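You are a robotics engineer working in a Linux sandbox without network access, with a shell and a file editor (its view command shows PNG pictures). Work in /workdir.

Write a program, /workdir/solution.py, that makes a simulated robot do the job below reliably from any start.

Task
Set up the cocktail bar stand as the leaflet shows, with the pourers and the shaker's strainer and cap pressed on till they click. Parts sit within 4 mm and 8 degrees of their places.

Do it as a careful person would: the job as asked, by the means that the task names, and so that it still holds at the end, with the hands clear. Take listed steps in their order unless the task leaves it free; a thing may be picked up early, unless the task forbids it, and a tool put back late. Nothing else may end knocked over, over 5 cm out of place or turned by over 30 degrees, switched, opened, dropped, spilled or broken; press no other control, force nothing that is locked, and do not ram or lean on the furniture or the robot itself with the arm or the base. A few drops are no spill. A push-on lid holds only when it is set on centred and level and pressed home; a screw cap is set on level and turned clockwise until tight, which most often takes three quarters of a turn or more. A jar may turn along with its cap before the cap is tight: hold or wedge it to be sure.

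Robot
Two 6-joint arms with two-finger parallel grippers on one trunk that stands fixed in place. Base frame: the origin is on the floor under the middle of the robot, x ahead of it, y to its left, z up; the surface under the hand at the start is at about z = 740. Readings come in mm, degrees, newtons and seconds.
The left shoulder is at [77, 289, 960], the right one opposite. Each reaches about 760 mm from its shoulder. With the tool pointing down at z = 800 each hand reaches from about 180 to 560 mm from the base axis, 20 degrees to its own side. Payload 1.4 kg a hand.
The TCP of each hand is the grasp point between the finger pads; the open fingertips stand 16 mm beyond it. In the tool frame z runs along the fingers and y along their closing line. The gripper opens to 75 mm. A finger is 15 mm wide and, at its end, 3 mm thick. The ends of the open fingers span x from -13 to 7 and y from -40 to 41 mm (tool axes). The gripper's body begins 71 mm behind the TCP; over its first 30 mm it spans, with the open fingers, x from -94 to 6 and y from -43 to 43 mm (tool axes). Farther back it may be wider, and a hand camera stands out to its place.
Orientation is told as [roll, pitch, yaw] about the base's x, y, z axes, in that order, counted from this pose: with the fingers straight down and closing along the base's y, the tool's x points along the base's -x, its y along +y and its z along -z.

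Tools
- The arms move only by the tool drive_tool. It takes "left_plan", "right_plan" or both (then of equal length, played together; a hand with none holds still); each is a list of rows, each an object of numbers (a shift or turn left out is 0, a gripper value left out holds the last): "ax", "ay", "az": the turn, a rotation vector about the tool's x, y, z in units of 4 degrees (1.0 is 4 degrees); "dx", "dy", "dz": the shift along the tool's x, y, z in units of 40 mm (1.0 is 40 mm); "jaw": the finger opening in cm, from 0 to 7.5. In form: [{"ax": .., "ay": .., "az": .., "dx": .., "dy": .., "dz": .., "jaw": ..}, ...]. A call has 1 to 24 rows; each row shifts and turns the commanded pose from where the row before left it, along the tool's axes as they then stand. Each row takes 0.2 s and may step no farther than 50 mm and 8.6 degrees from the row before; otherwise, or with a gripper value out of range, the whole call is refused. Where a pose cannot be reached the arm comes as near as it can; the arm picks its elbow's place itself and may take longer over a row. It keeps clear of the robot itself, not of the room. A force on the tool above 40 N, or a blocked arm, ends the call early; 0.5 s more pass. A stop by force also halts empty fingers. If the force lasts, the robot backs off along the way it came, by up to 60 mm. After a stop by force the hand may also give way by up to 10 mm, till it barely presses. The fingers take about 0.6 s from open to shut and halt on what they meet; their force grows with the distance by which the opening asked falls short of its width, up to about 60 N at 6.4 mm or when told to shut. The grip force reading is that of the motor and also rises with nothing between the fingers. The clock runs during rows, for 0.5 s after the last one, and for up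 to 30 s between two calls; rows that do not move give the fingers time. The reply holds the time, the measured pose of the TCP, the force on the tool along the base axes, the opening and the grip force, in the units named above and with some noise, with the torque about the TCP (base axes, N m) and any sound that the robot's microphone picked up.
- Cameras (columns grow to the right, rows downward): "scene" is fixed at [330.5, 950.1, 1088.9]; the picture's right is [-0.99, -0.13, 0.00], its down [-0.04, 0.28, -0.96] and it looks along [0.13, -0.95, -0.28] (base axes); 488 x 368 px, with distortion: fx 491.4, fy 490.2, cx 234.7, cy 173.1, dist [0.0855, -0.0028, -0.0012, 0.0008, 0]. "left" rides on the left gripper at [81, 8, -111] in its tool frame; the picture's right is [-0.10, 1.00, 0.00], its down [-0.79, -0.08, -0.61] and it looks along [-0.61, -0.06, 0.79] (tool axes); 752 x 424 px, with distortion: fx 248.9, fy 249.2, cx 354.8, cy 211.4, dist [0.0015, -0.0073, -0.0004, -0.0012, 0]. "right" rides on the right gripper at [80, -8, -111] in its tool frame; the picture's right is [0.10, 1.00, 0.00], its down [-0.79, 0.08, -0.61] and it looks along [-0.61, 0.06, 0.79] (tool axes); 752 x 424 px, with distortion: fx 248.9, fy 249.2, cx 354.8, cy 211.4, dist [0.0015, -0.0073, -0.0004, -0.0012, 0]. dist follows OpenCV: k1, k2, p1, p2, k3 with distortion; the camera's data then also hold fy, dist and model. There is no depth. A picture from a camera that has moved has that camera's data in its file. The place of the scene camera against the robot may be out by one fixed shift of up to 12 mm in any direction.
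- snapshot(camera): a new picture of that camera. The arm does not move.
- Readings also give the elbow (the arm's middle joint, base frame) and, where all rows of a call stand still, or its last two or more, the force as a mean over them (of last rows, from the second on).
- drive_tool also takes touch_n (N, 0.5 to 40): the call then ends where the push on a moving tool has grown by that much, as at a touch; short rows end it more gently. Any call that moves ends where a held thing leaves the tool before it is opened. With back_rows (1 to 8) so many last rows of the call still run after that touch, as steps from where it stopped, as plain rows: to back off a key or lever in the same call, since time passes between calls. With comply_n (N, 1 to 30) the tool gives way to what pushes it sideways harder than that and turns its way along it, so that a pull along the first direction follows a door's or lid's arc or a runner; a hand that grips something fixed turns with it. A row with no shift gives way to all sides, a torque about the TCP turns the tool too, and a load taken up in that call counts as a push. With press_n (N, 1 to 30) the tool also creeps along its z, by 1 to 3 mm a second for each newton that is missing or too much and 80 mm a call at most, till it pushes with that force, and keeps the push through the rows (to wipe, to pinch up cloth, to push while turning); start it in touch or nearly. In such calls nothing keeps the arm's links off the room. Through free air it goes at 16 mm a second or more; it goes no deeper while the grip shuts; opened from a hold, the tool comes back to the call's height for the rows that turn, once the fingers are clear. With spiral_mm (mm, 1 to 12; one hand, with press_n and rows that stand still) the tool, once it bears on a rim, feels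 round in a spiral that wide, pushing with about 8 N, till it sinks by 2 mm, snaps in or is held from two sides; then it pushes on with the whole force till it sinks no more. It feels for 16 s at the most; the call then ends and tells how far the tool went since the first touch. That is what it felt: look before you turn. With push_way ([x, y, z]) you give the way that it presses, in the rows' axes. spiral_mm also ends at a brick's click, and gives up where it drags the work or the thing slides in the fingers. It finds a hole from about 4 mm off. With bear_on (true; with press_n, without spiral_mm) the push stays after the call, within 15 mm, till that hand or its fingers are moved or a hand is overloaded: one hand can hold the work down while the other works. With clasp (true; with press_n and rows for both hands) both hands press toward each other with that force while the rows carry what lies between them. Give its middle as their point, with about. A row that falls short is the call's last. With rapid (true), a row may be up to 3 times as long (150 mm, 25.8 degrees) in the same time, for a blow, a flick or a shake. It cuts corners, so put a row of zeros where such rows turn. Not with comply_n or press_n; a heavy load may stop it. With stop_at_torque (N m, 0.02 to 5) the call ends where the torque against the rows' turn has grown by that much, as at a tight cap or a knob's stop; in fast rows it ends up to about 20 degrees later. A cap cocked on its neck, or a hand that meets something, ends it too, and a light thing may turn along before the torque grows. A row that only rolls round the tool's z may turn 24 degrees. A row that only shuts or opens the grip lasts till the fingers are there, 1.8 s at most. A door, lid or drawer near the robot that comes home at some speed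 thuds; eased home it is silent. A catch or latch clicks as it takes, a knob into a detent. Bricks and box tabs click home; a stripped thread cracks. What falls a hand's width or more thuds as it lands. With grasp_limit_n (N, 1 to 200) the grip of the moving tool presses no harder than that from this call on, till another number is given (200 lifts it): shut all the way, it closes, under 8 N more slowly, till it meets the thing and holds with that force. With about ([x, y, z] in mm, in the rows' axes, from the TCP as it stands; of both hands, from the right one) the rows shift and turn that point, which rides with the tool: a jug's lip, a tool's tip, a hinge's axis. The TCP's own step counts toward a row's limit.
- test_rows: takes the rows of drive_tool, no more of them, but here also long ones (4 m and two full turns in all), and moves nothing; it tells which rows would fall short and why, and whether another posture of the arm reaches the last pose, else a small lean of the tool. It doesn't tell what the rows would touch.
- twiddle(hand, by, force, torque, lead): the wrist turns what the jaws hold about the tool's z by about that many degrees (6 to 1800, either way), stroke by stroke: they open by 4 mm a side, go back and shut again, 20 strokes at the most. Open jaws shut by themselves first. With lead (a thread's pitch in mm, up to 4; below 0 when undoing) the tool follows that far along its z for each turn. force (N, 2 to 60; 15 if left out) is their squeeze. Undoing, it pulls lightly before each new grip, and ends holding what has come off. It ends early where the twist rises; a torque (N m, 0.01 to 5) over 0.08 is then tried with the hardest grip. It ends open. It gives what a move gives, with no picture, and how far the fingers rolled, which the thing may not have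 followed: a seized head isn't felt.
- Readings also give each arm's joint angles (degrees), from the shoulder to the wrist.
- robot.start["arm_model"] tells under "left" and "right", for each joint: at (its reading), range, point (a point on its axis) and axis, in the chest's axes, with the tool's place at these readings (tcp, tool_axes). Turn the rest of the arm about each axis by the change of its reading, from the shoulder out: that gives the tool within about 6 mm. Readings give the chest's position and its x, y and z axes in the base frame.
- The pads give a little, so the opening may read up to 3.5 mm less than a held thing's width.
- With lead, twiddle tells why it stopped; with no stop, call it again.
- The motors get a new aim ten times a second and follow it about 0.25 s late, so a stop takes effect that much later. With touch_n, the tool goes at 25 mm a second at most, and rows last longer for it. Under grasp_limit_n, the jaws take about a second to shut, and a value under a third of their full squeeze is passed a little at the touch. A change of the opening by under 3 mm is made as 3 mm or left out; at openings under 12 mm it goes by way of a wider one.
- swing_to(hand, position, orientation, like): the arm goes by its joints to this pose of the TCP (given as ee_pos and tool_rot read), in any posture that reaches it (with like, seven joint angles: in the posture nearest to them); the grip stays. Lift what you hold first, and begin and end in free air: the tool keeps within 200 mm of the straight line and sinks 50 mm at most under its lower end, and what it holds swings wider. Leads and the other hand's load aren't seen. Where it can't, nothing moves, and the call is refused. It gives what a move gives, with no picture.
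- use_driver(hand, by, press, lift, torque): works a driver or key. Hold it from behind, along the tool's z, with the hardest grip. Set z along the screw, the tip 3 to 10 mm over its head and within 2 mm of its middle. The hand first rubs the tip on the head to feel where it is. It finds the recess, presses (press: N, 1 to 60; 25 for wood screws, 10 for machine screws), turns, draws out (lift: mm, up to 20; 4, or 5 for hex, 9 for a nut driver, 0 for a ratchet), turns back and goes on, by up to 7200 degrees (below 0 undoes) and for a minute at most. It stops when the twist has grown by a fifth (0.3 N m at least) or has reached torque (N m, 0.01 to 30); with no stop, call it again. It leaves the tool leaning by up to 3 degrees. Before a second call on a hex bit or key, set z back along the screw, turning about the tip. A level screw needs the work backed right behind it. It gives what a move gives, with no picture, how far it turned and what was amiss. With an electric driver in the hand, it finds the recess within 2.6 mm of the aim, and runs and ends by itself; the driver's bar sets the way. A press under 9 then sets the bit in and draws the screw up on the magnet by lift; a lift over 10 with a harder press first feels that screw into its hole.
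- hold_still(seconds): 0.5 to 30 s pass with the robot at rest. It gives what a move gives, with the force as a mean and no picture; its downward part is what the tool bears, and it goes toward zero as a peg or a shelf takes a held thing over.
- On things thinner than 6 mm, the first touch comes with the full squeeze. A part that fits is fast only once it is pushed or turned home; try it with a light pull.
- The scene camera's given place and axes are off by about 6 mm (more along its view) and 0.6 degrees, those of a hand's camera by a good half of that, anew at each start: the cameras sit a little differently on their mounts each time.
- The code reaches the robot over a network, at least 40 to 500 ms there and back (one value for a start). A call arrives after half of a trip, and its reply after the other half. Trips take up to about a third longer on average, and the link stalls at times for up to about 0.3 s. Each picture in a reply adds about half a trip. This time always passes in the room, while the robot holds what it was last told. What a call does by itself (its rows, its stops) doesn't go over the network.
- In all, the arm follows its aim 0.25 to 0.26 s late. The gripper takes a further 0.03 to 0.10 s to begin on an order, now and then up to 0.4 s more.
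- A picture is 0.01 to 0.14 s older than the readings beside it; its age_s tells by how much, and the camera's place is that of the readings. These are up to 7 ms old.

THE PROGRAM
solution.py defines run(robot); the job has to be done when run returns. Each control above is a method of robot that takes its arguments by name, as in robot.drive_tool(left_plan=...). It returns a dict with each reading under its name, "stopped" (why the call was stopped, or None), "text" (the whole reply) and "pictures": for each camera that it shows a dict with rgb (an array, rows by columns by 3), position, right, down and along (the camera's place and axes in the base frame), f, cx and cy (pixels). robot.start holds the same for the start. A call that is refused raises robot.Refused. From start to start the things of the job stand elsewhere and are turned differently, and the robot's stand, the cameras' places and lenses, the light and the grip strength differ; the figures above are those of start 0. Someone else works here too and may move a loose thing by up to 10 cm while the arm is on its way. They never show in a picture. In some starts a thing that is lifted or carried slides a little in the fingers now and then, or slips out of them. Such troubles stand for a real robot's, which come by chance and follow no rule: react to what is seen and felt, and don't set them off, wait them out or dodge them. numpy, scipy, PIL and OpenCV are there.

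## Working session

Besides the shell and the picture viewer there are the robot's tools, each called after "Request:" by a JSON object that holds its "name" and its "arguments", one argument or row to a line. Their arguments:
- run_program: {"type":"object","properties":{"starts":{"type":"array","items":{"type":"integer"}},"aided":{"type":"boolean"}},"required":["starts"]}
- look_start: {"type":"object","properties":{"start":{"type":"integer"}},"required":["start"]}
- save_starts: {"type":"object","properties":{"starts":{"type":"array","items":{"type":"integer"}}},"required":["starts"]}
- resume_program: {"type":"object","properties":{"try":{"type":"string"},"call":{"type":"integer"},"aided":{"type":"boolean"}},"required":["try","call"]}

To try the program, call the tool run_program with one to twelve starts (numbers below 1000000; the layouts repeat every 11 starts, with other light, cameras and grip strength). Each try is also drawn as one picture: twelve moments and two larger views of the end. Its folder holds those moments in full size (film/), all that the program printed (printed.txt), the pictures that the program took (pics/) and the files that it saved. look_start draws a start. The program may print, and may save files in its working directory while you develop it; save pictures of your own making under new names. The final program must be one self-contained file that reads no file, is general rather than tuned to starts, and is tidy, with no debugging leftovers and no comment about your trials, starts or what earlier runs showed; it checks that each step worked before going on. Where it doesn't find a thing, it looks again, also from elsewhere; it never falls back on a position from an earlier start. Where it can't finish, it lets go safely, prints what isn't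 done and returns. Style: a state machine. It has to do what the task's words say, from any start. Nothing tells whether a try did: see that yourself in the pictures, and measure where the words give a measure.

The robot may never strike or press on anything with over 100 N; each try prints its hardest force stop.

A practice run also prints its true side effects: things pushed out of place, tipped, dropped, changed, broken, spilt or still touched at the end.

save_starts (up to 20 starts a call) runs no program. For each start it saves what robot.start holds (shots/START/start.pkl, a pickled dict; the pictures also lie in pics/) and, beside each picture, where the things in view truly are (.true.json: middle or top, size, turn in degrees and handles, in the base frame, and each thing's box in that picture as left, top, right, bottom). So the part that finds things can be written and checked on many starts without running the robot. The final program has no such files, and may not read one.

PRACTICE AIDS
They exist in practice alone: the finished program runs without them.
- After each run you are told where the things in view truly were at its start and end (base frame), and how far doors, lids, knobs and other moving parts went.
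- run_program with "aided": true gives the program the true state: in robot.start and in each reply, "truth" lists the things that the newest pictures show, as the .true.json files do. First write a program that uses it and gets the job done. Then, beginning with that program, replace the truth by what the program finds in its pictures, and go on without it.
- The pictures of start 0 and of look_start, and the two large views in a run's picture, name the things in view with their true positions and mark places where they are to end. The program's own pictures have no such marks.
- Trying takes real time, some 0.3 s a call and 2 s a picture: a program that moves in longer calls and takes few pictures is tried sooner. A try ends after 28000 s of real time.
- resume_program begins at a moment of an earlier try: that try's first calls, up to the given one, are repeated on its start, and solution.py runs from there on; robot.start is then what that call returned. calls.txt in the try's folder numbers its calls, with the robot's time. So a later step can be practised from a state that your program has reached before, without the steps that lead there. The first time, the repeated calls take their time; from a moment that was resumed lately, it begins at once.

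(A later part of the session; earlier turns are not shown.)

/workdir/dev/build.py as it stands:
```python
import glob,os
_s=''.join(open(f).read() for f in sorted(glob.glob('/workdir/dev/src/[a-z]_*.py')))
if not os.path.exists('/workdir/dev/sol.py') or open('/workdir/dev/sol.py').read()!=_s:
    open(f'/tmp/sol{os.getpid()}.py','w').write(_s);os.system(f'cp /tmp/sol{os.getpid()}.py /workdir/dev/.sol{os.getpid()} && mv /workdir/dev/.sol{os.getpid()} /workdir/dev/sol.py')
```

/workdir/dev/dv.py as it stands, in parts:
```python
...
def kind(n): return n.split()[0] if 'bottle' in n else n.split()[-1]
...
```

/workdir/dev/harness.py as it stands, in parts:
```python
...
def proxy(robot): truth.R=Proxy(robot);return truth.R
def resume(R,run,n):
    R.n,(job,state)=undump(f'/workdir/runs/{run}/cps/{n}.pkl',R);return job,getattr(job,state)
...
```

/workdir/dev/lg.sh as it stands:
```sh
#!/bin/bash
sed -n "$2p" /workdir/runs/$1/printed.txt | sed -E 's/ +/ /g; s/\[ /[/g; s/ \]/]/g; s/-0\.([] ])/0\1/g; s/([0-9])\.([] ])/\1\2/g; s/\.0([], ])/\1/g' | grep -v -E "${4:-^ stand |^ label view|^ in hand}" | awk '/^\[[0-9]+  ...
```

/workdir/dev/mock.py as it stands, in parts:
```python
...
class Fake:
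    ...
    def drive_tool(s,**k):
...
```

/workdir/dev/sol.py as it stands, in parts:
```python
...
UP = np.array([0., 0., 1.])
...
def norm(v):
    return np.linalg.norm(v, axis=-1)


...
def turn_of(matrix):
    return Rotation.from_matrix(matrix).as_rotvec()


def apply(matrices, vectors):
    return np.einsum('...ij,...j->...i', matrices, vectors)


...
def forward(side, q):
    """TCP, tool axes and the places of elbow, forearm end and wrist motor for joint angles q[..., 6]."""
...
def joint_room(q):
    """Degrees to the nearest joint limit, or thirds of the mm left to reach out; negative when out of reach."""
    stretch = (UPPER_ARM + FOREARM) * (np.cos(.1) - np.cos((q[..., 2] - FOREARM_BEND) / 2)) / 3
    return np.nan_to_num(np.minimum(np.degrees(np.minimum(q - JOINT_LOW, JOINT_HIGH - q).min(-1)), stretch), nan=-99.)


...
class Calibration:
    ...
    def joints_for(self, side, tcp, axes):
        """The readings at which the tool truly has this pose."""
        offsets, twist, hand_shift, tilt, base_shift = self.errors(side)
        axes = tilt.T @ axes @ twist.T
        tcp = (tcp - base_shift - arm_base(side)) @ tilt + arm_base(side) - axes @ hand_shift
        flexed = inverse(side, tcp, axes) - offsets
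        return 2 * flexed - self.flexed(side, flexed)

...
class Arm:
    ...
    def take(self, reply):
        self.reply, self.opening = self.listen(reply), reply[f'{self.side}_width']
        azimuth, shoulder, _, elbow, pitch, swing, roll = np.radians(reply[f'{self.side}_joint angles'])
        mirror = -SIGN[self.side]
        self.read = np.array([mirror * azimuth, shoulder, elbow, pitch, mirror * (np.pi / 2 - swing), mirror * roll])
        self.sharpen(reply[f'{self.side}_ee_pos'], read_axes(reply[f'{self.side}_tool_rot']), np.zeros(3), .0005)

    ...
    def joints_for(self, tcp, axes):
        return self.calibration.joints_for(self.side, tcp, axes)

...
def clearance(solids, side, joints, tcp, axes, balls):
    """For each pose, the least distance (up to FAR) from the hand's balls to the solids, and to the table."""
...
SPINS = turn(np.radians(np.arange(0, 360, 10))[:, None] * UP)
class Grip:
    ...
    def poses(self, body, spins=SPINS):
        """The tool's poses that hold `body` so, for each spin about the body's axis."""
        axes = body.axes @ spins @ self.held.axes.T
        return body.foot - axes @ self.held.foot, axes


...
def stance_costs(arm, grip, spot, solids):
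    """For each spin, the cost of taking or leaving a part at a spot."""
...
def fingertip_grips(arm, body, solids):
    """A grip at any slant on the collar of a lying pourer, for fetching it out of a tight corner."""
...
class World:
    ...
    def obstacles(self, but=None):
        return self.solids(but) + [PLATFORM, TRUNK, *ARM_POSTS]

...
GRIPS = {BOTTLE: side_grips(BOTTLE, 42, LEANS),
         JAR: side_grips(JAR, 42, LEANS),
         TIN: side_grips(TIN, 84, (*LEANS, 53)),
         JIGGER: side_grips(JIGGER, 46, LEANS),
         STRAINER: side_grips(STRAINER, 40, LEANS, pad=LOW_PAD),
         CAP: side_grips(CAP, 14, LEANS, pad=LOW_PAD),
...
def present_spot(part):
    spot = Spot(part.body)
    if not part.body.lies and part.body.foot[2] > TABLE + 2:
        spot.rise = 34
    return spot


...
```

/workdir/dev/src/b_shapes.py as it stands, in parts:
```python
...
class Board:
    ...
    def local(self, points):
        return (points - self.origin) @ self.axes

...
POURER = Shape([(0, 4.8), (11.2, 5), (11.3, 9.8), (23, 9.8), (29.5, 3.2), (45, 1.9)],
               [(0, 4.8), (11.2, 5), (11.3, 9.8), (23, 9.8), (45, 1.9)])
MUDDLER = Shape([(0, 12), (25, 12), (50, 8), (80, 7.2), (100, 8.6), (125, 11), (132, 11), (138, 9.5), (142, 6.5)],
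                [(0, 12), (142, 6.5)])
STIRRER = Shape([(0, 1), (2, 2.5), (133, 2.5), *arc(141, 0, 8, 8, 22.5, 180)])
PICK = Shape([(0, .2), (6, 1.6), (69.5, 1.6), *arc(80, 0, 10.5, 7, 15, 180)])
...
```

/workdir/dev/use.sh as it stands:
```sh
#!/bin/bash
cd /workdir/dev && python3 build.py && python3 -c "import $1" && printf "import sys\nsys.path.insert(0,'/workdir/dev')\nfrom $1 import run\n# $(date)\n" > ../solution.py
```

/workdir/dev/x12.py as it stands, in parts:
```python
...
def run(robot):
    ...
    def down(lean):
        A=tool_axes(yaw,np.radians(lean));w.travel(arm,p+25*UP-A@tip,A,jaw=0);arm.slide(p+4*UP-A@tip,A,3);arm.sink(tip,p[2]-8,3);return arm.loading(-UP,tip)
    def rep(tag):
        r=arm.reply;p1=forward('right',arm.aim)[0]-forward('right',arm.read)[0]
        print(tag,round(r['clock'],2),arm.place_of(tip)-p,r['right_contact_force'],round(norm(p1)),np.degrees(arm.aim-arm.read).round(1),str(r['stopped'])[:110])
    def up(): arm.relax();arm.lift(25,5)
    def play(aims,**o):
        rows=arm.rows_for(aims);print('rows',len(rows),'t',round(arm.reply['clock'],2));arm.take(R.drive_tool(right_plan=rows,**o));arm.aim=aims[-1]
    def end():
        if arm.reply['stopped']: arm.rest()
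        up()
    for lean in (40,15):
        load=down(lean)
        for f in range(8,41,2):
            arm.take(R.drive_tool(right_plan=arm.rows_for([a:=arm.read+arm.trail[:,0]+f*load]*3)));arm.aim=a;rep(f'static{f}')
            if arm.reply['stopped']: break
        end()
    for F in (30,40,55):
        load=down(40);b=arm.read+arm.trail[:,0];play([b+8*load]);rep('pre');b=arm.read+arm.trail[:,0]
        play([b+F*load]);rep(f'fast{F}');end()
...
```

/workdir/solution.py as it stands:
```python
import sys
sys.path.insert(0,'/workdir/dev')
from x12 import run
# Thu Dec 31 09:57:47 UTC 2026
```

Request:
{"name": "run_program", "arguments": {
  "starts": [0],
  "aided": true
}}

```text
start 0: the program ran to its end; ended at 134 s after 84 calls; force stops 0; side effects: none; picture: runs/041_start0/film.png
truly, at the start (base frame, mm): orange bitters bottle middle [461.0, 346.0, 787.0], turned -37.0 degrees; green bitters bottle middle [265.0, 479.0, 787.0], turned -162.0 degrees; red bitters bottle middle [371.0, 356.0, 787.0], turned 24.0 degrees; olive pick middle [472.0, -324.0, 789.0], turned -73.0 degrees; olive pick middle [485.0, -366.0, 789.0], turned -73.0 degrees; olive pick middle [481.0, -163.0, 789.0], turned -73.0 degrees; olive pick middle [491.0, -207.0, 789.0], turned -73.0 degrees; steel stirrer middle [512.0, -265.0, 819.0], turned -73.0 degrees; wooden muddler middle [530.0, -330.0, 815.0], turned -73.0 degrees; olive jar middle [594.0, 233.0, 774.0], turned 100.0 degrees; steel jigger middle [465.0, 442.0, 765.0], turned 160.0 degrees; shaker tin middle [331.0, -191.0, 790.0], turned -64.0 degrees; brass pourer middle [598.0, -91.0, 750.0], turned 14.0 degrees; brass pourer middle [606.0, -220.0, 750.0], turned 13.0 degrees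; brass pourer middle [326.0, -425.0, 750.0], turned 27.0 degrees; shaker strainer middle [209.0, -222.0, 762.0], turned -150.0 degrees
truly, at the end (base frame, mm): orange bitters bottle middle [461.0, 346.0, 787.0], turned -37.0 degrees; green bitters bottle middle [265.0, 479.0, 787.0], turned -162.0 degrees; red bitters bottle middle [371.0, 356.0, 787.0], turned 24.0 degrees; olive pick middle [472.0, -324.0, 789.0], turned -73.0 degrees; olive pick middle [485.0, -366.0, 789.0], turned -73.0 degrees; olive pick middle [481.0, -163.0, 789.0], turned -73.0 degrees; olive pick middle [491.0, -207.0, 789.0], turned -73.0 degrees; steel stirrer middle [512.0, -265.0, 819.0], turned -73.0 degrees; wooden muddler middle [530.0, -330.0, 815.0], turned -73.0 degrees; olive jar middle [594.0, 233.0, 774.0], turned 100.0 degrees; steel jigger middle [465.0, 442.0, 765.0], turned 160.0 degrees; shaker tin middle [331.0, -191.0, 790.0], turned -64.0 degrees; brass pourer middle [598.0, -91.0, 750.0], turned 14.0 degrees; brass pourer middle [606.0, -220.0, 750.0], turned 13.0 degrees; brass pourer middle [326.0, -425.0, 750.0], turned 27.0 degrees; shaker strainer middle [209.0, -222.0, 762.0], turned -150.0 degrees
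.1  0.2  0.1] None
rows 6 t 82.7
   ! call 52 drive_tool {'stopped': 'stopped in row 6 (right hand): the arm was blocked (hand on something outside); the commanded pose is now the measured one', 'stopped in row 6 (right hand)': 'the arm was blocked (hand on something outside); the commanded pose is now the measured one'}
fast40 84.7 [-2.84 -1.09  6.8 ] [-0.6, -1.6, 2.4] 287 [ 0.1 14.9  8.9 30.6  0.9  0.9] stopped in row 6 (right hand): the arm was blocked (hand on something outside); the commanded pose is now the 
rows 2 t 95.2
pre 96.2 [2.25 1.9  6.41] [0.5, 0.9, 7.7] 62 [0.  2.7 1.8 6.2 0.1 0.1] None
rows 9 t 96.2
   ! call 61 drive_tool {'stopped': 'stopped in row 8 (right hand): the arm was blocked (hand on something outside); the commanded pose is now the measured one', 'stopped in row 8 (right hand)': 'the arm was blocked (hand on something outside); the commanded pose is now the measured one'}
fast55 98.2 [-9.56 -6.04  3.8 ] [0.1, -0.7, 4.4] 362 [-0.1 20.6 11.6 41.7  2.1  1.1] stopped in row 8 (right hand): the arm was blocked (hand on something outside); the commanded pose is now the 
rows 2 t 108.8
pre 109.9 [2.87 0.04 6.05] [0.6, 0.8, 7.3] 61 [0.1 2.6 1.8 6.1 0.1 0.1] None
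press_n14 112.5 [-1.22 -1.85  2.72] [-0.5, 1.0, 10.4] 58 [-0.   4.  -5.4 17.4  0.1 -0. ] None
   ! call 71 drive_tool {'stopped': 'stopped in row 10 (right hand): the arm was blocked (hand on something outside); the commanded pose is now the measured one', 'stopped in row 10 (right hand)': 'the arm was blocked (hand on something outside); the commanded pose is now the measured one'}
press_n18 115.7 [-0.62 -2.53  6.22] [0.5, 0.1, 1.4] 58 [ -0.1   4.6 -14.   34.    0.7   0.2] stopped in row 10 (right hand): the arm was blocked (hand on something outside); the commanded pose is now the
rows 2 t 126.8
pre 127.8 [1.29 2.91 6.14] [-0.1, 1.0, 10.1] 62 [-0.   2.7  1.6  6.5  0.   0.1] None
rows 3 t 127.8
comply16 129.0 [-1.65  2.46  3.75] [0.4, 1.2, 15.9] 121 [-0.1  5.5  3.6 12.3  0.2  0.2] None
rows 3 t 129.0
   ! call 81 drive_tool {'stopped': 'stopped in row 3 (right hand): the arm was blocked (hand on something outside); the commanded pose is now the measured one', 'stopped in row 3 (right hand)': 'the arm was blocked (hand on something outside); the commanded pose is now the measured one'}
comply22 130.7 [2.6  3.89 7.87] [0.1, 0.0, 1.1] 175 [-0.1  8.   5.2 18.4  1.3  0.6] stopped in row 3 (right hand): the arm was blocked (hand on something outside); the commanded pose is now the
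```

```bash
cd /workdir/dev; grep -v "! call" ../runs/041_start0/printed.txt | cut -c1-150 | head -40
```

```text
p [447.73  19.91 770.  ]
static8 19.6 [2.5  3.59 6.1 ] [-0.6, -0.7, 7.4] 61 [-0.1  2.8  1.8  5.9  0.2  0.1] None
static10 20.8 [1.89 3.52 5.3 ] [-0.5, 0.2, 9.3] 77 [-0.   3.4  2.3  7.6  0.3  0.2] None
static12 22.0 [0.52 3.35 4.51] [0.5, 0.6, 10.2] 92 [-0.1  4.2  2.7  9.   0.4  0.2] None
static14 23.2 [0.38 3.36 4.11] [0.8, 0.7, 12.6] 109 [-0.   4.9  3.2 10.8  0.5  0.2] None
static16 24.5 [-0.57  3.57  3.54] [1.2, 1.1, 14.4] 124 [-0.1  5.6  3.6 12.5  0.6  0.3] None
static18 26.2 [4.04 5.23 8.06] [-0.8, -1.4, 1.7] 146 [-0.   6.6  4.3 14.8  1.2  0.5] stopped in row 3 (right hand): the arm was blocked (hand on somet
static8 42.0 [3.21 2.73 4.57] [2.0, 2.4, 8.5] 37 [-0.2  2.8  1.4  1.2  0.3  0.1] None
static10 43.2 [3.44 2.51 4.27] [0.3, -1.2, 9.4] 47 [-0.1  3.5  1.8  1.6  0.5  0.2] None
static12 44.4 [3.28 2.76 3.83] [-0.3, 1.0, 10.8] 57 [-0.1  4.2  2.2  1.9  0.6  0.1] None
static14 45.6 [3.09 3.12 3.56] [1.3, 1.7, 14.1] 66 [-0.1  4.9  2.6  2.3  0.8  0.2] None
static16 46.9 [2.77 3.11 3.36] [-1.8, -2.1, 15.0] 76 [-0.1  5.6  3.   2.6  0.7  0.2] None
static18 48.1 [2.5  3.47 3.02] [0.6, 0.3, 17.1] 86 [-0.1  6.3  3.4  3.   0.9  0.3] None
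static20 49.3 [1.91 3.53 2.55] [0.0, -0.1, 19.5] 95 [-0.1  6.9  4.2  3.   1.   0.3] None
static22 50.5 [1.45 3.25 2.19] [-1.3, -1.2, 19.8] 104 [-0.1  7.8  4.2  3.6  1.1  0.2] None
static24 51.7 [0.88 2.47 1.72] [-0.5, -0.7, 23.2] 113 [-0.   8.3  4.9  3.6  1.   0.4] None
static26 52.9 [-0.79  1.05 -0.04] [0.3, -0.5, 24.1] 120 [0.  8.9 5.3 3.8 1.  0.4] None
static28 54.1 [-0.92  0.92 -0.7 ] [2.1, 1.2, 26.7] 131 [0.1 9.7 5.7 4.5 0.7 0.4] None
static30 55.4 [4.81 3.48 5.42] [0.9, -0.4, 5.8] 149 [ 0.2 10.9  6.7  5.2  1.2  0.5] stopped in row 3 (right hand): the arm was blocked (hand on someth
rows 2 t 68.0
pre 69.0 [3.58 2.03 6.18] [1.1, 1.2, 6.7] 62 [-0.   2.7  2.   5.9  0.1  0.1] None
rows 5 t 69.0
fast30 71.1 [1.67 2.5  6.73] [-0.8, -0.4, 0.6] 226 [-0.1 10.9  6.6 24.   0.9  0.7] stopped in row 5 (right hand): the arm was blocked (hand on somethi
rows 2 t 81.6
pre 82.7 [2.1  2.5  6.22] [0.2, 0.5, 9.6] 62 [-0.1  2.7  1.9  6.1  0.2  0.1] None
rows 6 t 82.7
fast40 84.7 [-2.84 -1.09  6.8 ] [-0.6, -1.6, 2.4] 287 [ 0.1 14.9  8.9 30.6  0.9  0.9] stopped in row 6 (right hand): the arm was blocked (hand on some
rows 2 t 95.2
pre 96.2 [2.25 1.9  6.41] [0.5, 0.9, 7.7] 62 [0.  2.7 1.8 6.2 0.1 0.1] None
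rows 9 t 96.2
fast55 98.2 [-9.56 -6.04  3.8 ] [0.1, -0.7, 4.4] 362 [-0.1 20.6 11.6 41.7  2.1  1.1] stopped in row 8 (right hand): the arm was blocked (hand on somet
rows 2 t 108.8
pre 109.9 [2.87 0.04 6.05] [0.6, 0.8, 7.3] 61 [0.1 2.6 1.8 6.1 0.1 0.1] None
press_n14 112.5 [-1.22 -1.85  2.72] [-0.5, 1.0, 10.4] 58 [-0.   4.  -5.4 17.4  0.1 -0. ] None
press_n18 115.7 [-0.62 -2.53  6.22] [0.5, 0.1, 1.4] 58 [ -0.1   4.6 -14.   34.    0.7   0.2] stopped in row 10 (right hand): the arm was blocked (hand
rows 2 t 126.8
pre 127.8 [1.29 2.91 6.14] [-0.1, 1.0, 10.1] 62 [-0.   2.7  1.6  6.5  0.   0.1] None
rows 3 t 127.8
comply16 129.0 [-1.65  2.46  3.75] [0.4, 1.2, 15.9] 121 [-0.1  5.5  3.6 12.3  0.2  0.2] None
rows 3 t 129.0
```

```bash
cd /workdir/dev; python3 - <<'E'
s=open('x12.py').read();s=s[:s.index("    for lean in (40,15):")]+'''    for F,hold in ((40,3),(46,3),(52,3)):
        load=down(40);b=arm.read+arm.trail[:,0];play([b+14*load]*2);rep('pre');b=arm.read+arm.trail[:,0]
        aims=[b+f*load for f in np.linspace(14,F,4)[1:]]+[b+F*load]*hold
        tcp,axes,_=forward('right',np.vstack([arm.aim,aims]));back=axes[:-1].transpose(0,2,1)
        steps=np.c_[apply(back,np.diff(tcp,axis=0))/40,np.degrees(turn_of(back@axes[1:]))/4]
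        arm.take(R.drive_tool(right_plan=[dict(zip(('dx','dy','dz','ax','ay','az'),s)) for s in steps.tolist()],rapid=True));arm.aim=aims[-1];rep(f'rapid{F}');end()
    for F,hold in ((24,2),(28,2),(32,1),(46,3)):
        load=down(40);b=arm.read+arm.trail[:,0];play([b+14*load]*2);rep('pre');b=arm.read+arm.trail[:,0]
        play([b+F*load]*(1+hold)+[b+12*load]);rep(f'pulse{F}');end()
'''
open('x12.py','w').write(s)
E
./use.sh x12
```

```text
(no output)
```

Request:
{"name": "run_program", "arguments": {
  "starts": [0],
  "aided": true
}}

```text
start 0: the program ran to its end; ended at 115 s after 69 calls; force stops 0; side effects: none; picture: runs/042_start0/film.png
truly, at the start (base frame, mm): orange bitters bottle middle [461.0, 346.0, 787.0], turned -37.0 degrees; green bitters bottle middle [265.0, 479.0, 787.0], turned -162.0 degrees; red bitters bottle middle [371.0, 356.0, 787.0], turned 24.0 degrees; olive pick middle [472.0, -324.0, 789.0], turned -73.0 degrees; olive pick middle [485.0, -366.0, 789.0], turned -73.0 degrees; olive pick middle [481.0, -163.0, 789.0], turned -73.0 degrees; olive pick middle [491.0, -207.0, 789.0], turned -73.0 degrees; steel stirrer middle [512.0, -265.0, 819.0], turned -73.0 degrees; wooden muddler middle [530.0, -330.0, 815.0], turned -73.0 degrees; olive jar middle [594.0, 233.0, 774.0], turned 100.0 degrees; steel jigger middle [465.0, 442.0, 765.0], turned 160.0 degrees; shaker tin middle [331.0, -191.0, 790.0], turned -64.0 degrees; brass pourer middle [598.0, -91.0, 750.0], turned 14.0 degrees; brass pourer middle [606.0, -220.0, 750.0], turned 13.0 degrees; brass pourer middle [326.0, -425.0, 750.0], turned 27.0 degrees; shaker strainer middle [209.0, -222.0, 762.0], turned -150.0 degrees
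truly, at the end (base frame, mm): orange bitters bottle middle [461.0, 346.0, 787.0], turned -37.0 degrees; green bitters bottle middle [265.0, 479.0, 787.0], turned -162.0 degrees; red bitters bottle middle [371.0, 356.0, 787.0], turned 24.0 degrees; olive pick middle [472.0, -324.0, 789.0], turned -73.0 degrees; olive pick middle [485.0, -366.0, 789.0], turned -73.0 degrees; olive pick middle [481.0, -163.0, 789.0], turned -73.0 degrees; olive pick middle [491.0, -207.0, 789.0], turned -73.0 degrees; steel stirrer middle [512.0, -265.0, 819.0], turned -73.0 degrees; wooden muddler middle [530.0, -330.0, 815.0], turned -73.0 degrees; olive jar middle [594.0, 233.0, 774.0], turned 100.0 degrees; steel jigger middle [465.0, 442.0, 765.0], turned 160.0 degrees; shaker tin middle [331.0, -191.0, 790.0], turned -64.0 degrees; brass pourer middle [598.0, -91.0, 750.0], turned 14.0 degrees; brass pourer middle [606.0, -220.0, 750.0], turned 13.0 degrees; brass pourer middle [326.0, -425.0, 750.0], turned 27.0 degrees; shaker strainer middle [209.0, -222.0, 762.0], turned -150.0 degrees
ht hand)': 'the arm was blocked (hand on something outside); the commanded pose is now the measured one'}
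rapid46 34.0 [-9.32 -7.78  5.71] [-3.1, -3.7, 4.0] 315 [ 0.3 18.2  9.3 34.1  1.1  0.9] stopped in row 4 (right hand): the arm was blocked (hand on something outside); the commanded pose is now the 
rows 4 t 46.3
pre 47.7 [0.9  4.66 4.18] [-0.8, -0.6, 13.2] 104 [-0.1  4.7  3.1 10.2  0.2  0.1] None
   ! call 29 drive_tool {'stopped': 'stopped in row 4 (right hand): the arm was blocked (hand on something outside); the commanded pose is now the measured one', 'stopped in row 4 (right hand)': 'the arm was blocked (hand on something outside); the commanded pose is now the measured one'}
rapid52 49.1 [-14.63  -9.9    5.27] [-4.5, -3.8, 6.7] 341 [ 0.1 20.5 11.5 35.5  1.7  1. ] stopped in row 4 (right hand): the arm was blocked (hand on something outside); the commanded pose is now the 
rows 4 t 63.2
pre 64.6 [-0.46  3.88  4.26] [0.2, 0.4, 12.8] 104 [-0.2  4.7  3.1 10.2  0.2 -0.1] None
rows 7 t 64.6
pulse24 66.7 [-0.79  4.73  4.52] [0.3, -1.1, 15.9] 93 [-0.1  4.1  3.1  8.7  0.4  0.1] None
rows 4 t 79.0
pre 80.4 [0.18 2.93 4.29] [-1.7, -1.4, 13.9] 104 [-0.   4.7  3.3  9.9  0.3  0. ] None
rows 8 t 80.4
pulse28 82.7 [0.5  2.94 4.42] [-0.8, -0.8, 15.0] 94 [-0.   4.2  3.1  8.7  0.5  0.1] None
rows 4 t 92.9
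pre 94.3 [0.85 2.48 3.79] [-1.3, -0.6, 14.2] 104 [ 0.   4.8  2.9 10.5  0.1 -0.1] None
rows 9 t 94.3
   ! call 56 drive_tool {'stopped': 'stopped in row 7 (right hand): the arm was blocked (hand on something outside); the commanded pose is now the measured one', 'stopped in row 7 (right hand)': 'the arm was blocked (hand on something outside); the commanded pose is now the measured one'}
pulse32 96.2 [2.87 3.44 6.94] [-0.5, -1.5, 1.9] 97 [ 0.2  4.6  2.5  9.8 -0.2  0.3] stopped in row 7 (right hand): the arm was blocked (hand on something outside); the commanded pose is now the 
rows 4 t 108.6
pre 110.0 [0.34 2.44 4.27] [0.8, 0.7, 12.5] 104 [-0.   4.9  2.9 10.3  0.3 -0. ] None
rows 16 t 110.0
   ! call 66 drive_tool {'stopped': 'stopped in row 7 (right hand): the arm was blocked (hand on something outside); the commanded pose is now the measured one', 'stopped in row 7 (right hand)': 'the arm was blocked (hand on something outside); the commanded pose is now the measured one'}
pulse46 111.9 [-8.96 -5.69  5.09] [-3.8, -4.7, 6.8] 86 [0.  5.9 1.  8.  0.3 0.2] stopped in row 7 (right hand): the arm was blocked (hand on something outside); the commanded pose is now the
```

```bash
cd /workdir/dev; grep -v "! call" ../runs/042_start0/printed.txt | cut -c1-190 | head -40
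```

```text
p [447.73  19.91 770.  ]
rows 4 t 18.0
pre 19.4 [1.52 2.44 4.28] [0.1, 0.5, 13.2] 105 [ 0.   4.9  3.  10.3  0.3  0.1] None
rapid40 20.9 [-3.85 -3.17  5.8 ] [-2.2, -3.2, 3.7] 285 [ 0.3 15.6  7.8 31.3  0.7  0.9] stopped in row 5 (right hand): the arm was blocked (hand on something outside); the commanded pose is n
rows 4 t 31.2
pre 32.6 [1.16 1.45 4.13] [0.3, 0.4, 12.1] 105 [ 0.1  4.8  3.  10.3  0.2  0.1] None
rapid46 34.0 [-9.32 -7.78  5.71] [-3.1, -3.7, 4.0] 315 [ 0.3 18.2  9.3 34.1  1.1  0.9] stopped in row 4 (right hand): the arm was blocked (hand on something outside); the commanded pose is n
rows 4 t 46.3
pre 47.7 [0.9  4.66 4.18] [-0.8, -0.6, 13.2] 104 [-0.1  4.7  3.1 10.2  0.2  0.1] None
rapid52 49.1 [-14.63  -9.9    5.27] [-4.5, -3.8, 6.7] 341 [ 0.1 20.5 11.5 35.5  1.7  1. ] stopped in row 4 (right hand): the arm was blocked (hand on something outside); the commanded pose i
rows 4 t 63.2
pre 64.6 [-0.46  3.88  4.26] [0.2, 0.4, 12.8] 104 [-0.2  4.7  3.1 10.2  0.2 -0.1] None
rows 7 t 64.6
pulse24 66.7 [-0.79  4.73  4.52] [0.3, -1.1, 15.9] 93 [-0.1  4.1  3.1  8.7  0.4  0.1] None
rows 4 t 79.0
pre 80.4 [0.18 2.93 4.29] [-1.7, -1.4, 13.9] 104 [-0.   4.7  3.3  9.9  0.3  0. ] None
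rows 8 t 80.4
pulse28 82.7 [0.5  2.94 4.42] [-0.8, -0.8, 15.0] 94 [-0.   4.2  3.1  8.7  0.5  0.1] None
rows 4 t 92.9
pre 94.3 [0.85 2.48 3.79] [-1.3, -0.6, 14.2] 104 [ 0.   4.8  2.9 10.5  0.1 -0.1] None
rows 9 t 94.3
pulse32 96.2 [2.87 3.44 6.94] [-0.5, -1.5, 1.9] 97 [ 0.2  4.6  2.5  9.8 -0.2  0.3] stopped in row 7 (right hand): the arm was blocked (hand on something outside); the commanded pose is now t
rows 4 t 108.6
pre 110.0 [0.34 2.44 4.27] [0.8, 0.7, 12.5] 104 [-0.   4.9  2.9 10.3  0.3 -0. ] None
rows 16 t 110.0
pulse46 111.9 [-8.96 -5.69  5.09] [-3.8, -4.7, 6.8] 86 [0.  5.9 1.  8.  0.3 0.2] stopped in row 7 (right hand): the arm was blocked (hand on something outside); the commanded pose is now the
```

```bash
cd /workdir/dev; f=../runs/040_start8/printed.txt; a=$(grep -n "^pick 1 cost" $f | head -1 | cut -d: -f1); sed -n "$a,\$p" $f | grep -E "cost|^  peck|^  tip|TROUBLE|foot" | sed -E 's/ +/ /g; s/\[ /[/g; s/ \]/]/g; s/z\[[0-9, ]*\] //; s/yaw[-0-9.]* //; s/ 5[67]\.?[0-9]?\]/]/' | awk '/^ tip/{printf "%s",$0;next}{print}' | cut -c1-150 | head -52
```

```text
pick 1 cost 14.2 right axis [-0.7 -0. -0.7] at [493.2 -333.8 788.7]
 put cost 12.1 [458.7 233.1 746.] [0. 0. 1.]
 tip 3 [-3.5 2.1 3.5] T[6, 6, 0] z[827.0, 919.0] tilt4 mine [-1.5 -3.8] peck 0.2 [-0.9 -0.8 1.5]
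 tip 3 [-3. -0.2 2.7] T[6, 4, 1] z[822.0, 914.0] tilt3 mine [-2.7 -5.2] peck 5.5 [-1.3 0. 2.]
 tip 3 [-1.9 -0.3 1.6] T[4, 3, 2] z[826.0, 918.0] tilt3 mine [-4.1 -7.] peck 0.8 [-7.1 1.3 0.7]
 tip 3 [2.2 -0.4 -1.9] T[4, 2, 2] z[827.0, 918.0] tilt1 mine [-3.5 -5.3] peck 5.6 [-4.9 2.2 -7.4]
 foot [4.7 8.3 -27.5] [2.6, 3.4, 4.5]
 tip 3 [6.8 -0.5 -6.7] T[6, 4, 0] z[822.0, 915.0] tilt4 mine [0.9 0.4] peck 0.6 [-0.3 1.5 1.3]
 tip 3 [-2. 0.8 2.1] T[4, 3, 1] z[819.0, 911.0] tilt4 mine [-1. -2.2] peck 1.0 [-4.3 -0.1 3.7]
 tip 3 [-2. 0.2 1.9] T[3, 2, 3] z[829.0, 921.0] tilt5 mine [-2.1 -3.5] peck 0.9 [-5.5 0.8 6.8]
 tip 3 [-2.3 -0. 2.2] T[2, 0, 7] z[833.0, 925.0] tilt5 mine [-3.5 -5.] peck 1.0 [-3.1 2.3 -5.5]
 tip 3 [1.8 0.1 -1.7] T[2, 1, 5] z[829.0, 921.0] tilt5 mine [-2.4 -3.7] peck 5.8 [-5.9 0.3 -1.8]
 tip 3 [3.7 -0.5 -3.7] T[3, 3, 3] z[827.0, 919.0] tilt5 mine [-0.2 -0.9] peck 2.4 [-3.7 0.5 -10.5]
 foot [-0.2 1.1 -28.8] [3.1, 4.4, 1.6]
pick 2 cost 5.9 right axis [-0.7 -0. -0.7] at [501. -290.6 789.2]
 put cost 3.3 [458.5 198.9 746.] [0. 0. 1.]
 tip 3 [-4.6 3.1 4.5] T[5, 4, 0] z[825.0, 917.0] tilt2 mine [-1.3 -5.1] peck 1.9 [-2.9 -0.6 3.3]
 tip 3 [-0. -1.4 0.1] T[3, 3, 1] z[834.0, 927.0] tilt7 mine [-0.7 0.6] peck 7.2 [2.7 0.1 0.3]
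 tip 3 [-0.5 -0.2 0.4] T[4, 2, 2] z[833.0, 926.0] tilt8 mine [-0.5 -0.2] peck 1.6 [-0.2 0.2 -0.7]
 tip 3 [3.3 -0.5 -3.1] T[4, 3, 1] z[832.0, 925.0] tilt9 mine [2. 2.6] peck 4.1 [-5.1 -0.7 0.1]
 tip 3 [-0. 0. 0.] T[4, 4, 1] z[828.0, 921.0] tilt5 mine [-0.1 -0.] peck 0.8 [-1.3 0.6 0.2]
 tip 3 [0.5 -0. -0.5] T[4, 4, 0] z[828.0, 920.0] tilt6 mine [0.3 0.3] peck 0.5 [0.8 0.6 1.6]
 tip 3 [-1.5 0.1 1.5] T[3, 3, 2] z[829.0, 921.0] tilt5 mine [-0.8 -1.4] peck 0.9 [-0.5 0.6 -0.5]
 tip 3 [1.5 -0.1 -1.5] T[5, 3, 1] z[826.0, 918.0] tilt7 mine [0.8 1.3] peck 0.6 [2.5 0.7 0.4]
 tip 3 [0. 0. 0.] T[4, 3, 0] z[827.0, 919.0] tilt5 mine [0. -0.1] peck 0.7 [-0.1 -0.8 1.1]
 tip 3 [0.5 -0. -0.5] T[4, 4, 1] z[827.0, 920.0] tilt6 mine [0.4 0.7] peck 2.8 [1.6 2. 0.6]
 tip 3 [-0.5 0. 0.5] T[5, 3, 2] z[828.0, 920.0] tilt5 mine [-0.2 -0.5] peck 0.8 [-5.4 0.9 5.1]
 tip 3 [-3.5 0.5 3.3] T[3, 1, 5] z[832.0, 925.0] tilt6 mine [-1.9 -2.7] peck 3.7 [-2.2 -0.3 -4.9]
TROUBLE pick 2: the part does not go in
 put cost 6.0 [458.5 198.9 746.] [0. 0. 1.]
 tip 3 [8.5 -1.5 -9.1] T[5, 5, 3] z[833.0, 926.0] tilt13 mine [3.5 8.4] peck 0.9 [1.2 2.5 -1.1]
 tip 3 [-0.5 1. 0.6] T[4, 4, 2] z[821.0, 914.0] tilt5 mine [0.6 -0.7] peck 0.9 [0.6 0.4 0.8]
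 tip 3 [-0.5 0.4 0.6] T[5, 2, 2] z[823.0, 915.0] tilt5 mine [0. -0.6] peck 0.6 [2.9 1.7 -0.5]
 tip 3 [2.6 -0.8 -3.2] T[5, 5, 1] z[821.0, 913.0] tilt6 mine [1.2 3.1] peck 0.8 [1.8 1.9 -7.7]
 foot [-3.1 -3.9 -27.] [-1.2, 0.2, 5.4]
pick 3 cost 5.9 right axis [-0.6 -0. -0.8] at [578. -146.6 789.2]
 put cost 3.4 [458.3 164.7 746.] [0. 0. 1.]
 tip 3 [-2.8 1.8 2.2] T[6, 5, 0] z[832.0, 923.0] tilt2 mine [-0.5 -2.6] peck 0.8 [2.3 1.4 2.5]
 tip 3 [-0.5 -0.4 0.4] T[5, 6, 1] z[838.0, 930.0] tilt4 mine [-0.6 -0.2] peck 2.2 [-9.1 1.7 0.7]
 tip 3 [-2.3 0.2 1.7] T[4, 4, 1] z[839.0, 931.0] tilt5 mine [-1.1 -1.4] peck 3.6 [-3.1 0.6 0.2]
 tip 3 [0.8 -1.1 -0.6] T[5, 5, 0] z[841.0, 933.0] tilt5 mine [-0.3 0.7] peck 0.5 [1.2 0.1 -7.5]
 foot [-2.2 -1.9 -26.] [1.8, 3.1, 0.5]
pick 4 cost 5.0 right axis [-0.6 -0. -0.8] at [568.6 -193. 790.]
 put cost 2.7 [458.1 130.5 746.] [0. 0. 1.]
 tip 3 [-3.3 1.6 2.6] T[5, 3, -1] z[833.0, 924.0] tilt2 mine [-1.1 -3.] peck 0.9 [-1. 0.1 1.9]
 tip 3 [3.1 -2. -2.4] T[6, 6, 0] z[837.0, 929.0] tilt6 mine [0.9 2.9] peck 4.1 [-5.6 -0.2 1.4]
 tip 3 [-0.9 -0.1 0.8] T[5, 5, 2] z[833.0, 925.0] tilt3 mine [-0.4 -0.5] peck 0.7 [-0.9 0.7 -8.7]
 foot [0.1 0.8 -26.3] [-0.3, 0.5, 3.0]
```

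```bash
cd /workdir/dev; X="^ stand |^ label view|^ in hand|^ rim|^ held|candidate|confirmed|follow stand F"; ./lg.sh 040_start21 234,282 260 "$X" | sed -E 's/z\[[0-9, ]*\] tilt90//g'| grep -v -E "^[0-9]+ (lift|inspect|withdraw):"; ./lg.sh 040_start21 401,436 260 "$X" | sed -E 's/z\[[0-9, ]*\] tilt90//g' | grep -v -E "^[0-9]+ (lift|inspect|withdraw):"; grep -h -A6 -E "pourer cost ([3-9][0-9]|2[5-9])" ../runs/038_*/printed.txt ../runs/040_*/printed.txt | grep -E "cost|at grip|closed" | awk '/cost/{printf "\n%s ",$4;next}{printf "%s",$0}' | sed -E 's/ +/ /g' | sort -n
```

```text
316 plan:green pourer cost 54.9 right axis [0.8 0.2 -0.6] at [699 -255.3 749.8] |
316 approach: sight [-2.6 -1.5 -0.7] [0 0.3 9] 0.57 T[6, 0, 1]  yaw174.0 |
319 grasp: at grip [9.8 13 54.7] [1.7 -2.7 -0.5] | closed 0 21.8 |TROUBLE green pourer: the fingers did not close on the part |
327 make_sure: make sure 1.3 [3.8 1.3 -1.2] T[2, -2, 2]  yaw174.0 |
334 plan:green pourer cost 71.1 right axis [0.7 0.1 -0.7] at [700.2 -255.4 747.8] |
334 approach: sight [-2.3 -1.3 -0.1] [0 0.2 0.5] 0.63 T[4, 0, 2]  yaw174.0 |
336 grasp: at grip [10.5 0 53.7] [0.2 -2.7 -0.1] | closed 0 20.8 |TROUBLE green pourer: the fingers did not close on the part |
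344 make_sure: make sure 1.33 [0.9 -1.1 -0.2] T[3, 1, 2]  yaw174.0 |
351 plan:green pourer cost 71.1 right axis [-0.7 0 0.7] at [649.7 -16.2 748.4] |
351 approach: sight none 7 [0 0] |
353 grasp: at grip [7.9 2.7 4] [0.6 -2.7 -0.1] | closed 18.2 20.2 |
362 carry: put cost 25.2 [374.7 -275 749.8] [0.5 0.9 0] |
364 set_down: set down [0.2 0.4 -0.3] [0.5 0.9 0] |
374 plan:green pourer cost 15.7 right axis [-1 0 -0.2] at [384.6 -255.7 749.1] |
374 approach: sight [1.6 1.5 0.1] [0.3 -0.2 -0.6] 0.45 T[1, -1, 1]  yaw150.0 |
377 grasp:

492 plan:red pourer cost 73.5 right axis [0.7 0.1 -0.7] at [698.9 -257.8 747.5] |
492 approach: sight [-2.2 0.9 0] [-0.1 -0.9 1.3] 0.6 T[5, 0, 2]  yaw174.0 |
496 grasp: at grip [-3.8 -0.2 23] [0.3 1.2 0.3] | closed 0 20.9 |TROUBLE red pourer: the fingers did not close on the part |
504 make_sure: make sure 1.26 [3.5 0.9 0.1] T[2, -1, 2]  yaw174.0 |
511 plan:red pourer cost 65.7 right axis [0.7 0.1 -0.7] at [700.1 -255.9 747.6] |
511 approach: sight [-2.4 -0.3 0.1] [0 -0.3 1.4] 0.59 T[4, -1, 2]  yaw174.0 |
513 grasp: at grip [-1.2 -0.3 0] [-0.4 0.6 -0.2] | closed 18.2 20.8 |
522 carry: put cost 24.4 [372.7 196.2 749.8] [-0.5 -0.9 0] |
524 set_down: set down [1.7 0.6 0.9] [-0.5 -0.9 0] |
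533 plan:red pourer cost 15.5 left axis [-1 0 -0.2] at [362.7 175.6 749.3] |
533 approach: sight [3.9 0.8 -0.3] [0.1 0 -0.9] 0.42 T[1, 2, 1]  yaw155.0 |

25.1 at grip [ 0.2 0.5 -0. ] [0.1 0.2 0.4] closed 18.6 19.6
25.5 at grip [ 1.5 -0. -1.3] [-0.2 -0. 0.3] closed 18.6 19.6
27.4 at grip [ 1. 0.4 -0.2] [ 0.3 0. -0.2] closed 21.1 23.6
27.7 at grip [2.9 0.8 0.7] [ 0.4 -0.7 0.3] closed 18.6 19.6
29.5 at grip [-4.5 -0.5 -1.1] [ 0. 1.3 -0.2] closed 18.7 19.6
33.3 at grip [ 0.2 -0.6 0.5] [-0.1 0.2 0.3] closed 43.8 45.0
33.7 at grip [-1.4 1.6 -0.4] [ 1.1 0.5 -0.2] closed 44.0 45.0
34.6 at grip [1.2 2.8 2.9] [ 0.4 -0.2 0.6] closed 18.2 20.5
35.1 at grip [-0.9 -1.2 -2.4] [-0.3 0.3 -0.3] closed 18.6 20.9
36.3 at grip [-0.6 0. 0. ] [0.1 0.2 0.4] closed 18.6 21.4
39.6 at grip [-1.2 -0.8 -2.7] [-0.4 0.5 -0.1] closed 43.9 45.0
42.0 at grip [-1.9 0.5 -0.4] [-0.1 0.4 0.2] closed 18.5 19.6
44.3 at grip [5.1 1. 3.3] [-0. -0.8 -0.3] closed 19.2 21.5
46.8 at grip [-1.3 0.5 0.7] [-0. 0.7 -0.4] closed 21.4 23.0
47.7 at grip [-1. 0.4 0.1] [0.4 0.9 0.5] closed 18.4 21.6
48.8 
54.9 at grip [ 9.8 13. 54.7] [ 1.7 -2.7 -0.5] closed 0.0 21.8
61.1 at grip [5.6 1.6 2.6] [ 0.4 -1.8 -0.4] closed 18.8 20.9
62.2 at grip [0.6 0.1 0.7] [-0. 0. -0.2] closed 18.3 20.3
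65.7 at grip [-1.2 -0.3 0. ] [-0.4 0.6 -0.2] closed 18.2 20.8
71.1 at grip [10.5 -0. 53.7] [ 0.2 -2.7 -0.1] closed 0.0 20.8
71.1 at grip [7.9 2.7 4. ] [ 0.6 -2.7 -0.1] closed 18.2 20.2
73.5 at grip [-3.8 -0.2 23. ] [0.3 1.2 0.3] closed 0.0 20.9
81.6 at grip [ 4.7 -1.2 6.4] [-0. -1. -0.3] closed 20.9 26.4
83.6 at grip [ 7. -1.4 6.9] [-0.2 -1.4 -0.5] closed 18.0 26.5
```

```bash
cd /workdir/dev; grep -n -A3 "^RACK_" src/b_shapes.py | cut -c1-220 | head -8; cat > t.py <<'E'
from dv import *
import harness,mock,glob,re,itertools
from harness import *
sol.say=lambda *a:0
def at(run,n,i):
    F=mock.Fake(i);R=proxy(F);job,state=resume(R,run,n);return job,job.world
for run,i,n,p in (('040_start18',7,373,[657.5,-376.7,750]),('040_start21',10,492,[699,-257,750]),('040_start8',8,432,[634,-313,750])):
    job,w=at(run,n,i);part=min(w.parts,key=lambda q:norm(q.body.middle-p))
    pins=[q for q in w.parts if q.kind.shape in (MUDDLER,STIRRER,PICK)];print(run,[(q.kind.name,w.rack.local(q.body.middle)[:2].round().tolist()) for q in pins],'pourer',w.rack.local(part.body.middle))
    for gone in [()]+[(q,) for q in pins if norm(q.body.middle-p)<175]+[tuple(q for q in pins if q.kind.shape is not PICK)]:
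        solids=[s for s in w.obstacles(part) if not any(s is q.body for q in gone)];out=[]
        for _ in range(3):
            arm=w.arms[1];G=fingertip_grips(arm,part.body,solids)+GRIPS[POURER]
            C=np.array([stance_costs(arm,g,present_spot(part),solids) for g in G]);k,s=np.unravel_index(C.argmin(),C.shape);g=G[k];tcp,axes=g.poses(part.body,SPINS[s])
            T=tcp+np.linspace(0,60,7)[:,None]*UP;A=np.array([axes]*7);J=arm.joints_for(T,A);gap,h=clearance(solids,'right',J,T,A,g.balls)
            out.append(f'{C.min():.0f} gap{gap.min():.0f} room{joint_room(J).min():.1f} pen{g.penalty/2:.0f}')
        print('  ',[q.kind.name for q in gone],out,flush=True)
E
./py t.py
```

```text
60:RACK_SIZE = (92, 240, 24)
61:RACK_HOLES = dict(enumerate([(25.5, -80, 12.2), (25.5, -13.5, 3.), (25.5, 95.5, 2.25), (25.5, 48, 2.25), (-26, -56, 2.25),
62-                             (-26, -100, 2.25), (-26, 95.5, 5.7), (-26, 43.5, 5.7), (-26, -8, 5.7)]))
63-LEAFLET_SIZE, LEAFLET_LEAN = (300, 420, 20), np.radians(28)
64-
--
279:RACK_FLOOR = 744.
280-KINDS = {kind.name: kind for kind in (
040_start18 [('pick', [-28.0, -59.0]), ('muddler', [24.0, -81.0]), ('pick', [-28.0, -103.0]), ('pick', [29.0, 93.0]), ('pick', [23.0, 48.0]), ('stirrer', [24.0, -15.0])] pourer [  57.5 -125.6  -14.2]
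   [] ['45 gap4 room3.3 pen16', '44 gap-2 room3.7 pen16', '44 gap-3 room3.2 pen15']
   ['pick'] ['45 gap4 room2.5 pen17', '45 gap4 room2.4 pen17', '44 gap-3 room3.7 pen16']
   ['muddler'] ['14 gap3 room1.4 pen4', '14 gap3 room1.4 pen4', '14 gap3 room1.4 pen4']
   ['pick'] ['44 gap-3 room4.4 pen16', '44 gap-3 room3.7 pen16', '44 gap-3 room2.8 pen15']
   ['stirrer'] ['44 gap-3 room4.2 pen15', '44 gap-3 room5.5 pen16', '44 gap-3 room4.3 pen16']
   ['muddler', 'stirrer'] ['14 gap3 room1.4 pen4', '14 gap3 room1.4 pen4', '14 gap3 room1.4 pen4']
040_start21 [('muddler', [25.0, -80.0]), ('pick', [28.0, 94.0]), ('pick', [-30.0, -101.0]), ('pick', [-30.0, -59.0]), ('pick', [23.0, 52.0]), ('stirrer', [24.0, -14.0])] pourer [108.4 -26.1 -16.5]
   [] ['40 gap-1 room2.0 pen6', '34 gap1 room1.3 pen6', '43 gap-1 room1.8 pen6']
   ['muddler'] ['44 gap-1 room1.7 pen6', '47 gap-2 room1.8 pen6', '32 gap1 room2.0 pen6']
   ['pick'] ['42 gap-1 room1.8 pen6', '42 gap-1 room2.1 pen6', '38 gap0 room1.3 pen6']
   ['pick'] ['43 gap-1 room2.3 pen6', '40 gap-1 room1.8 pen6', '36 gap1 room1.3 pen6']
   ['pick'] ['14 gap2 room3.4 pen6', '14 gap2 room3.4 pen6', '14 gap2 room3.9 pen5']
   ['pick'] ['39 gap0 room2.4 pen6', '36 gap1 room1.4 pen6', '38 gap-0 room1.3 pen6']
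   ['stirrer'] ['18 gap8 room5.3 pen5', '18 gap9 room4.7 pen4', '18 gap9 room4.7 pen4']
   ['muddler', 'stirrer'] ['18 gap8 room5.3 pen5', '18 gap9 room4.9 pen5', '18 gap10 room4.1 pen5']
040_start8 [('muddler', [25.0, -82.0]), ('pick', [28.0, 93.0]), ('pick', [-29.0, -60.0]), ('pick', [25.0, 46.0]), ('pick', [-32.0, -104.0]), ('stirrer', [27.0, -14.0])] pourer [105.9 -64.7 -17.7]
   [] ['19 gap9 room7.5 pen5', '19 gap9 room8.7 pen5', '19 gap8 room7.7 pen5']
   ['muddler'] ['19 gap7 room16.8 pen5', '19 gap7 room16.8 pen5', '19 gap7 room18.7 pen5']
   ['pick'] ['18 gap11 room9.9 pen5', '18 gap11 room10.5 pen4', '18 gap12 room8.2 pen5']
   ['pick'] ['19 gap9 room7.9 pen5', '19 gap8 room9.5 pen5', '19 gap8 room8.9 pen5']
   ['pick'] ['19 gap9 room8.4 pen5', '19 gap9 room6.9 pen5', '19 gap9 room7.5 pen5']
   ['stirrer'] ['19 gap10 room7.3 pen5', '19 gap8 room7.5 pen5', '19 gap10 room7.4 pen5']
   ['muddler', 'stirrer'] ['19 gap10 room17.7 pen5', '19 gap13 room17.7 pen5', '19 gap15 room15.3 pen5']
```

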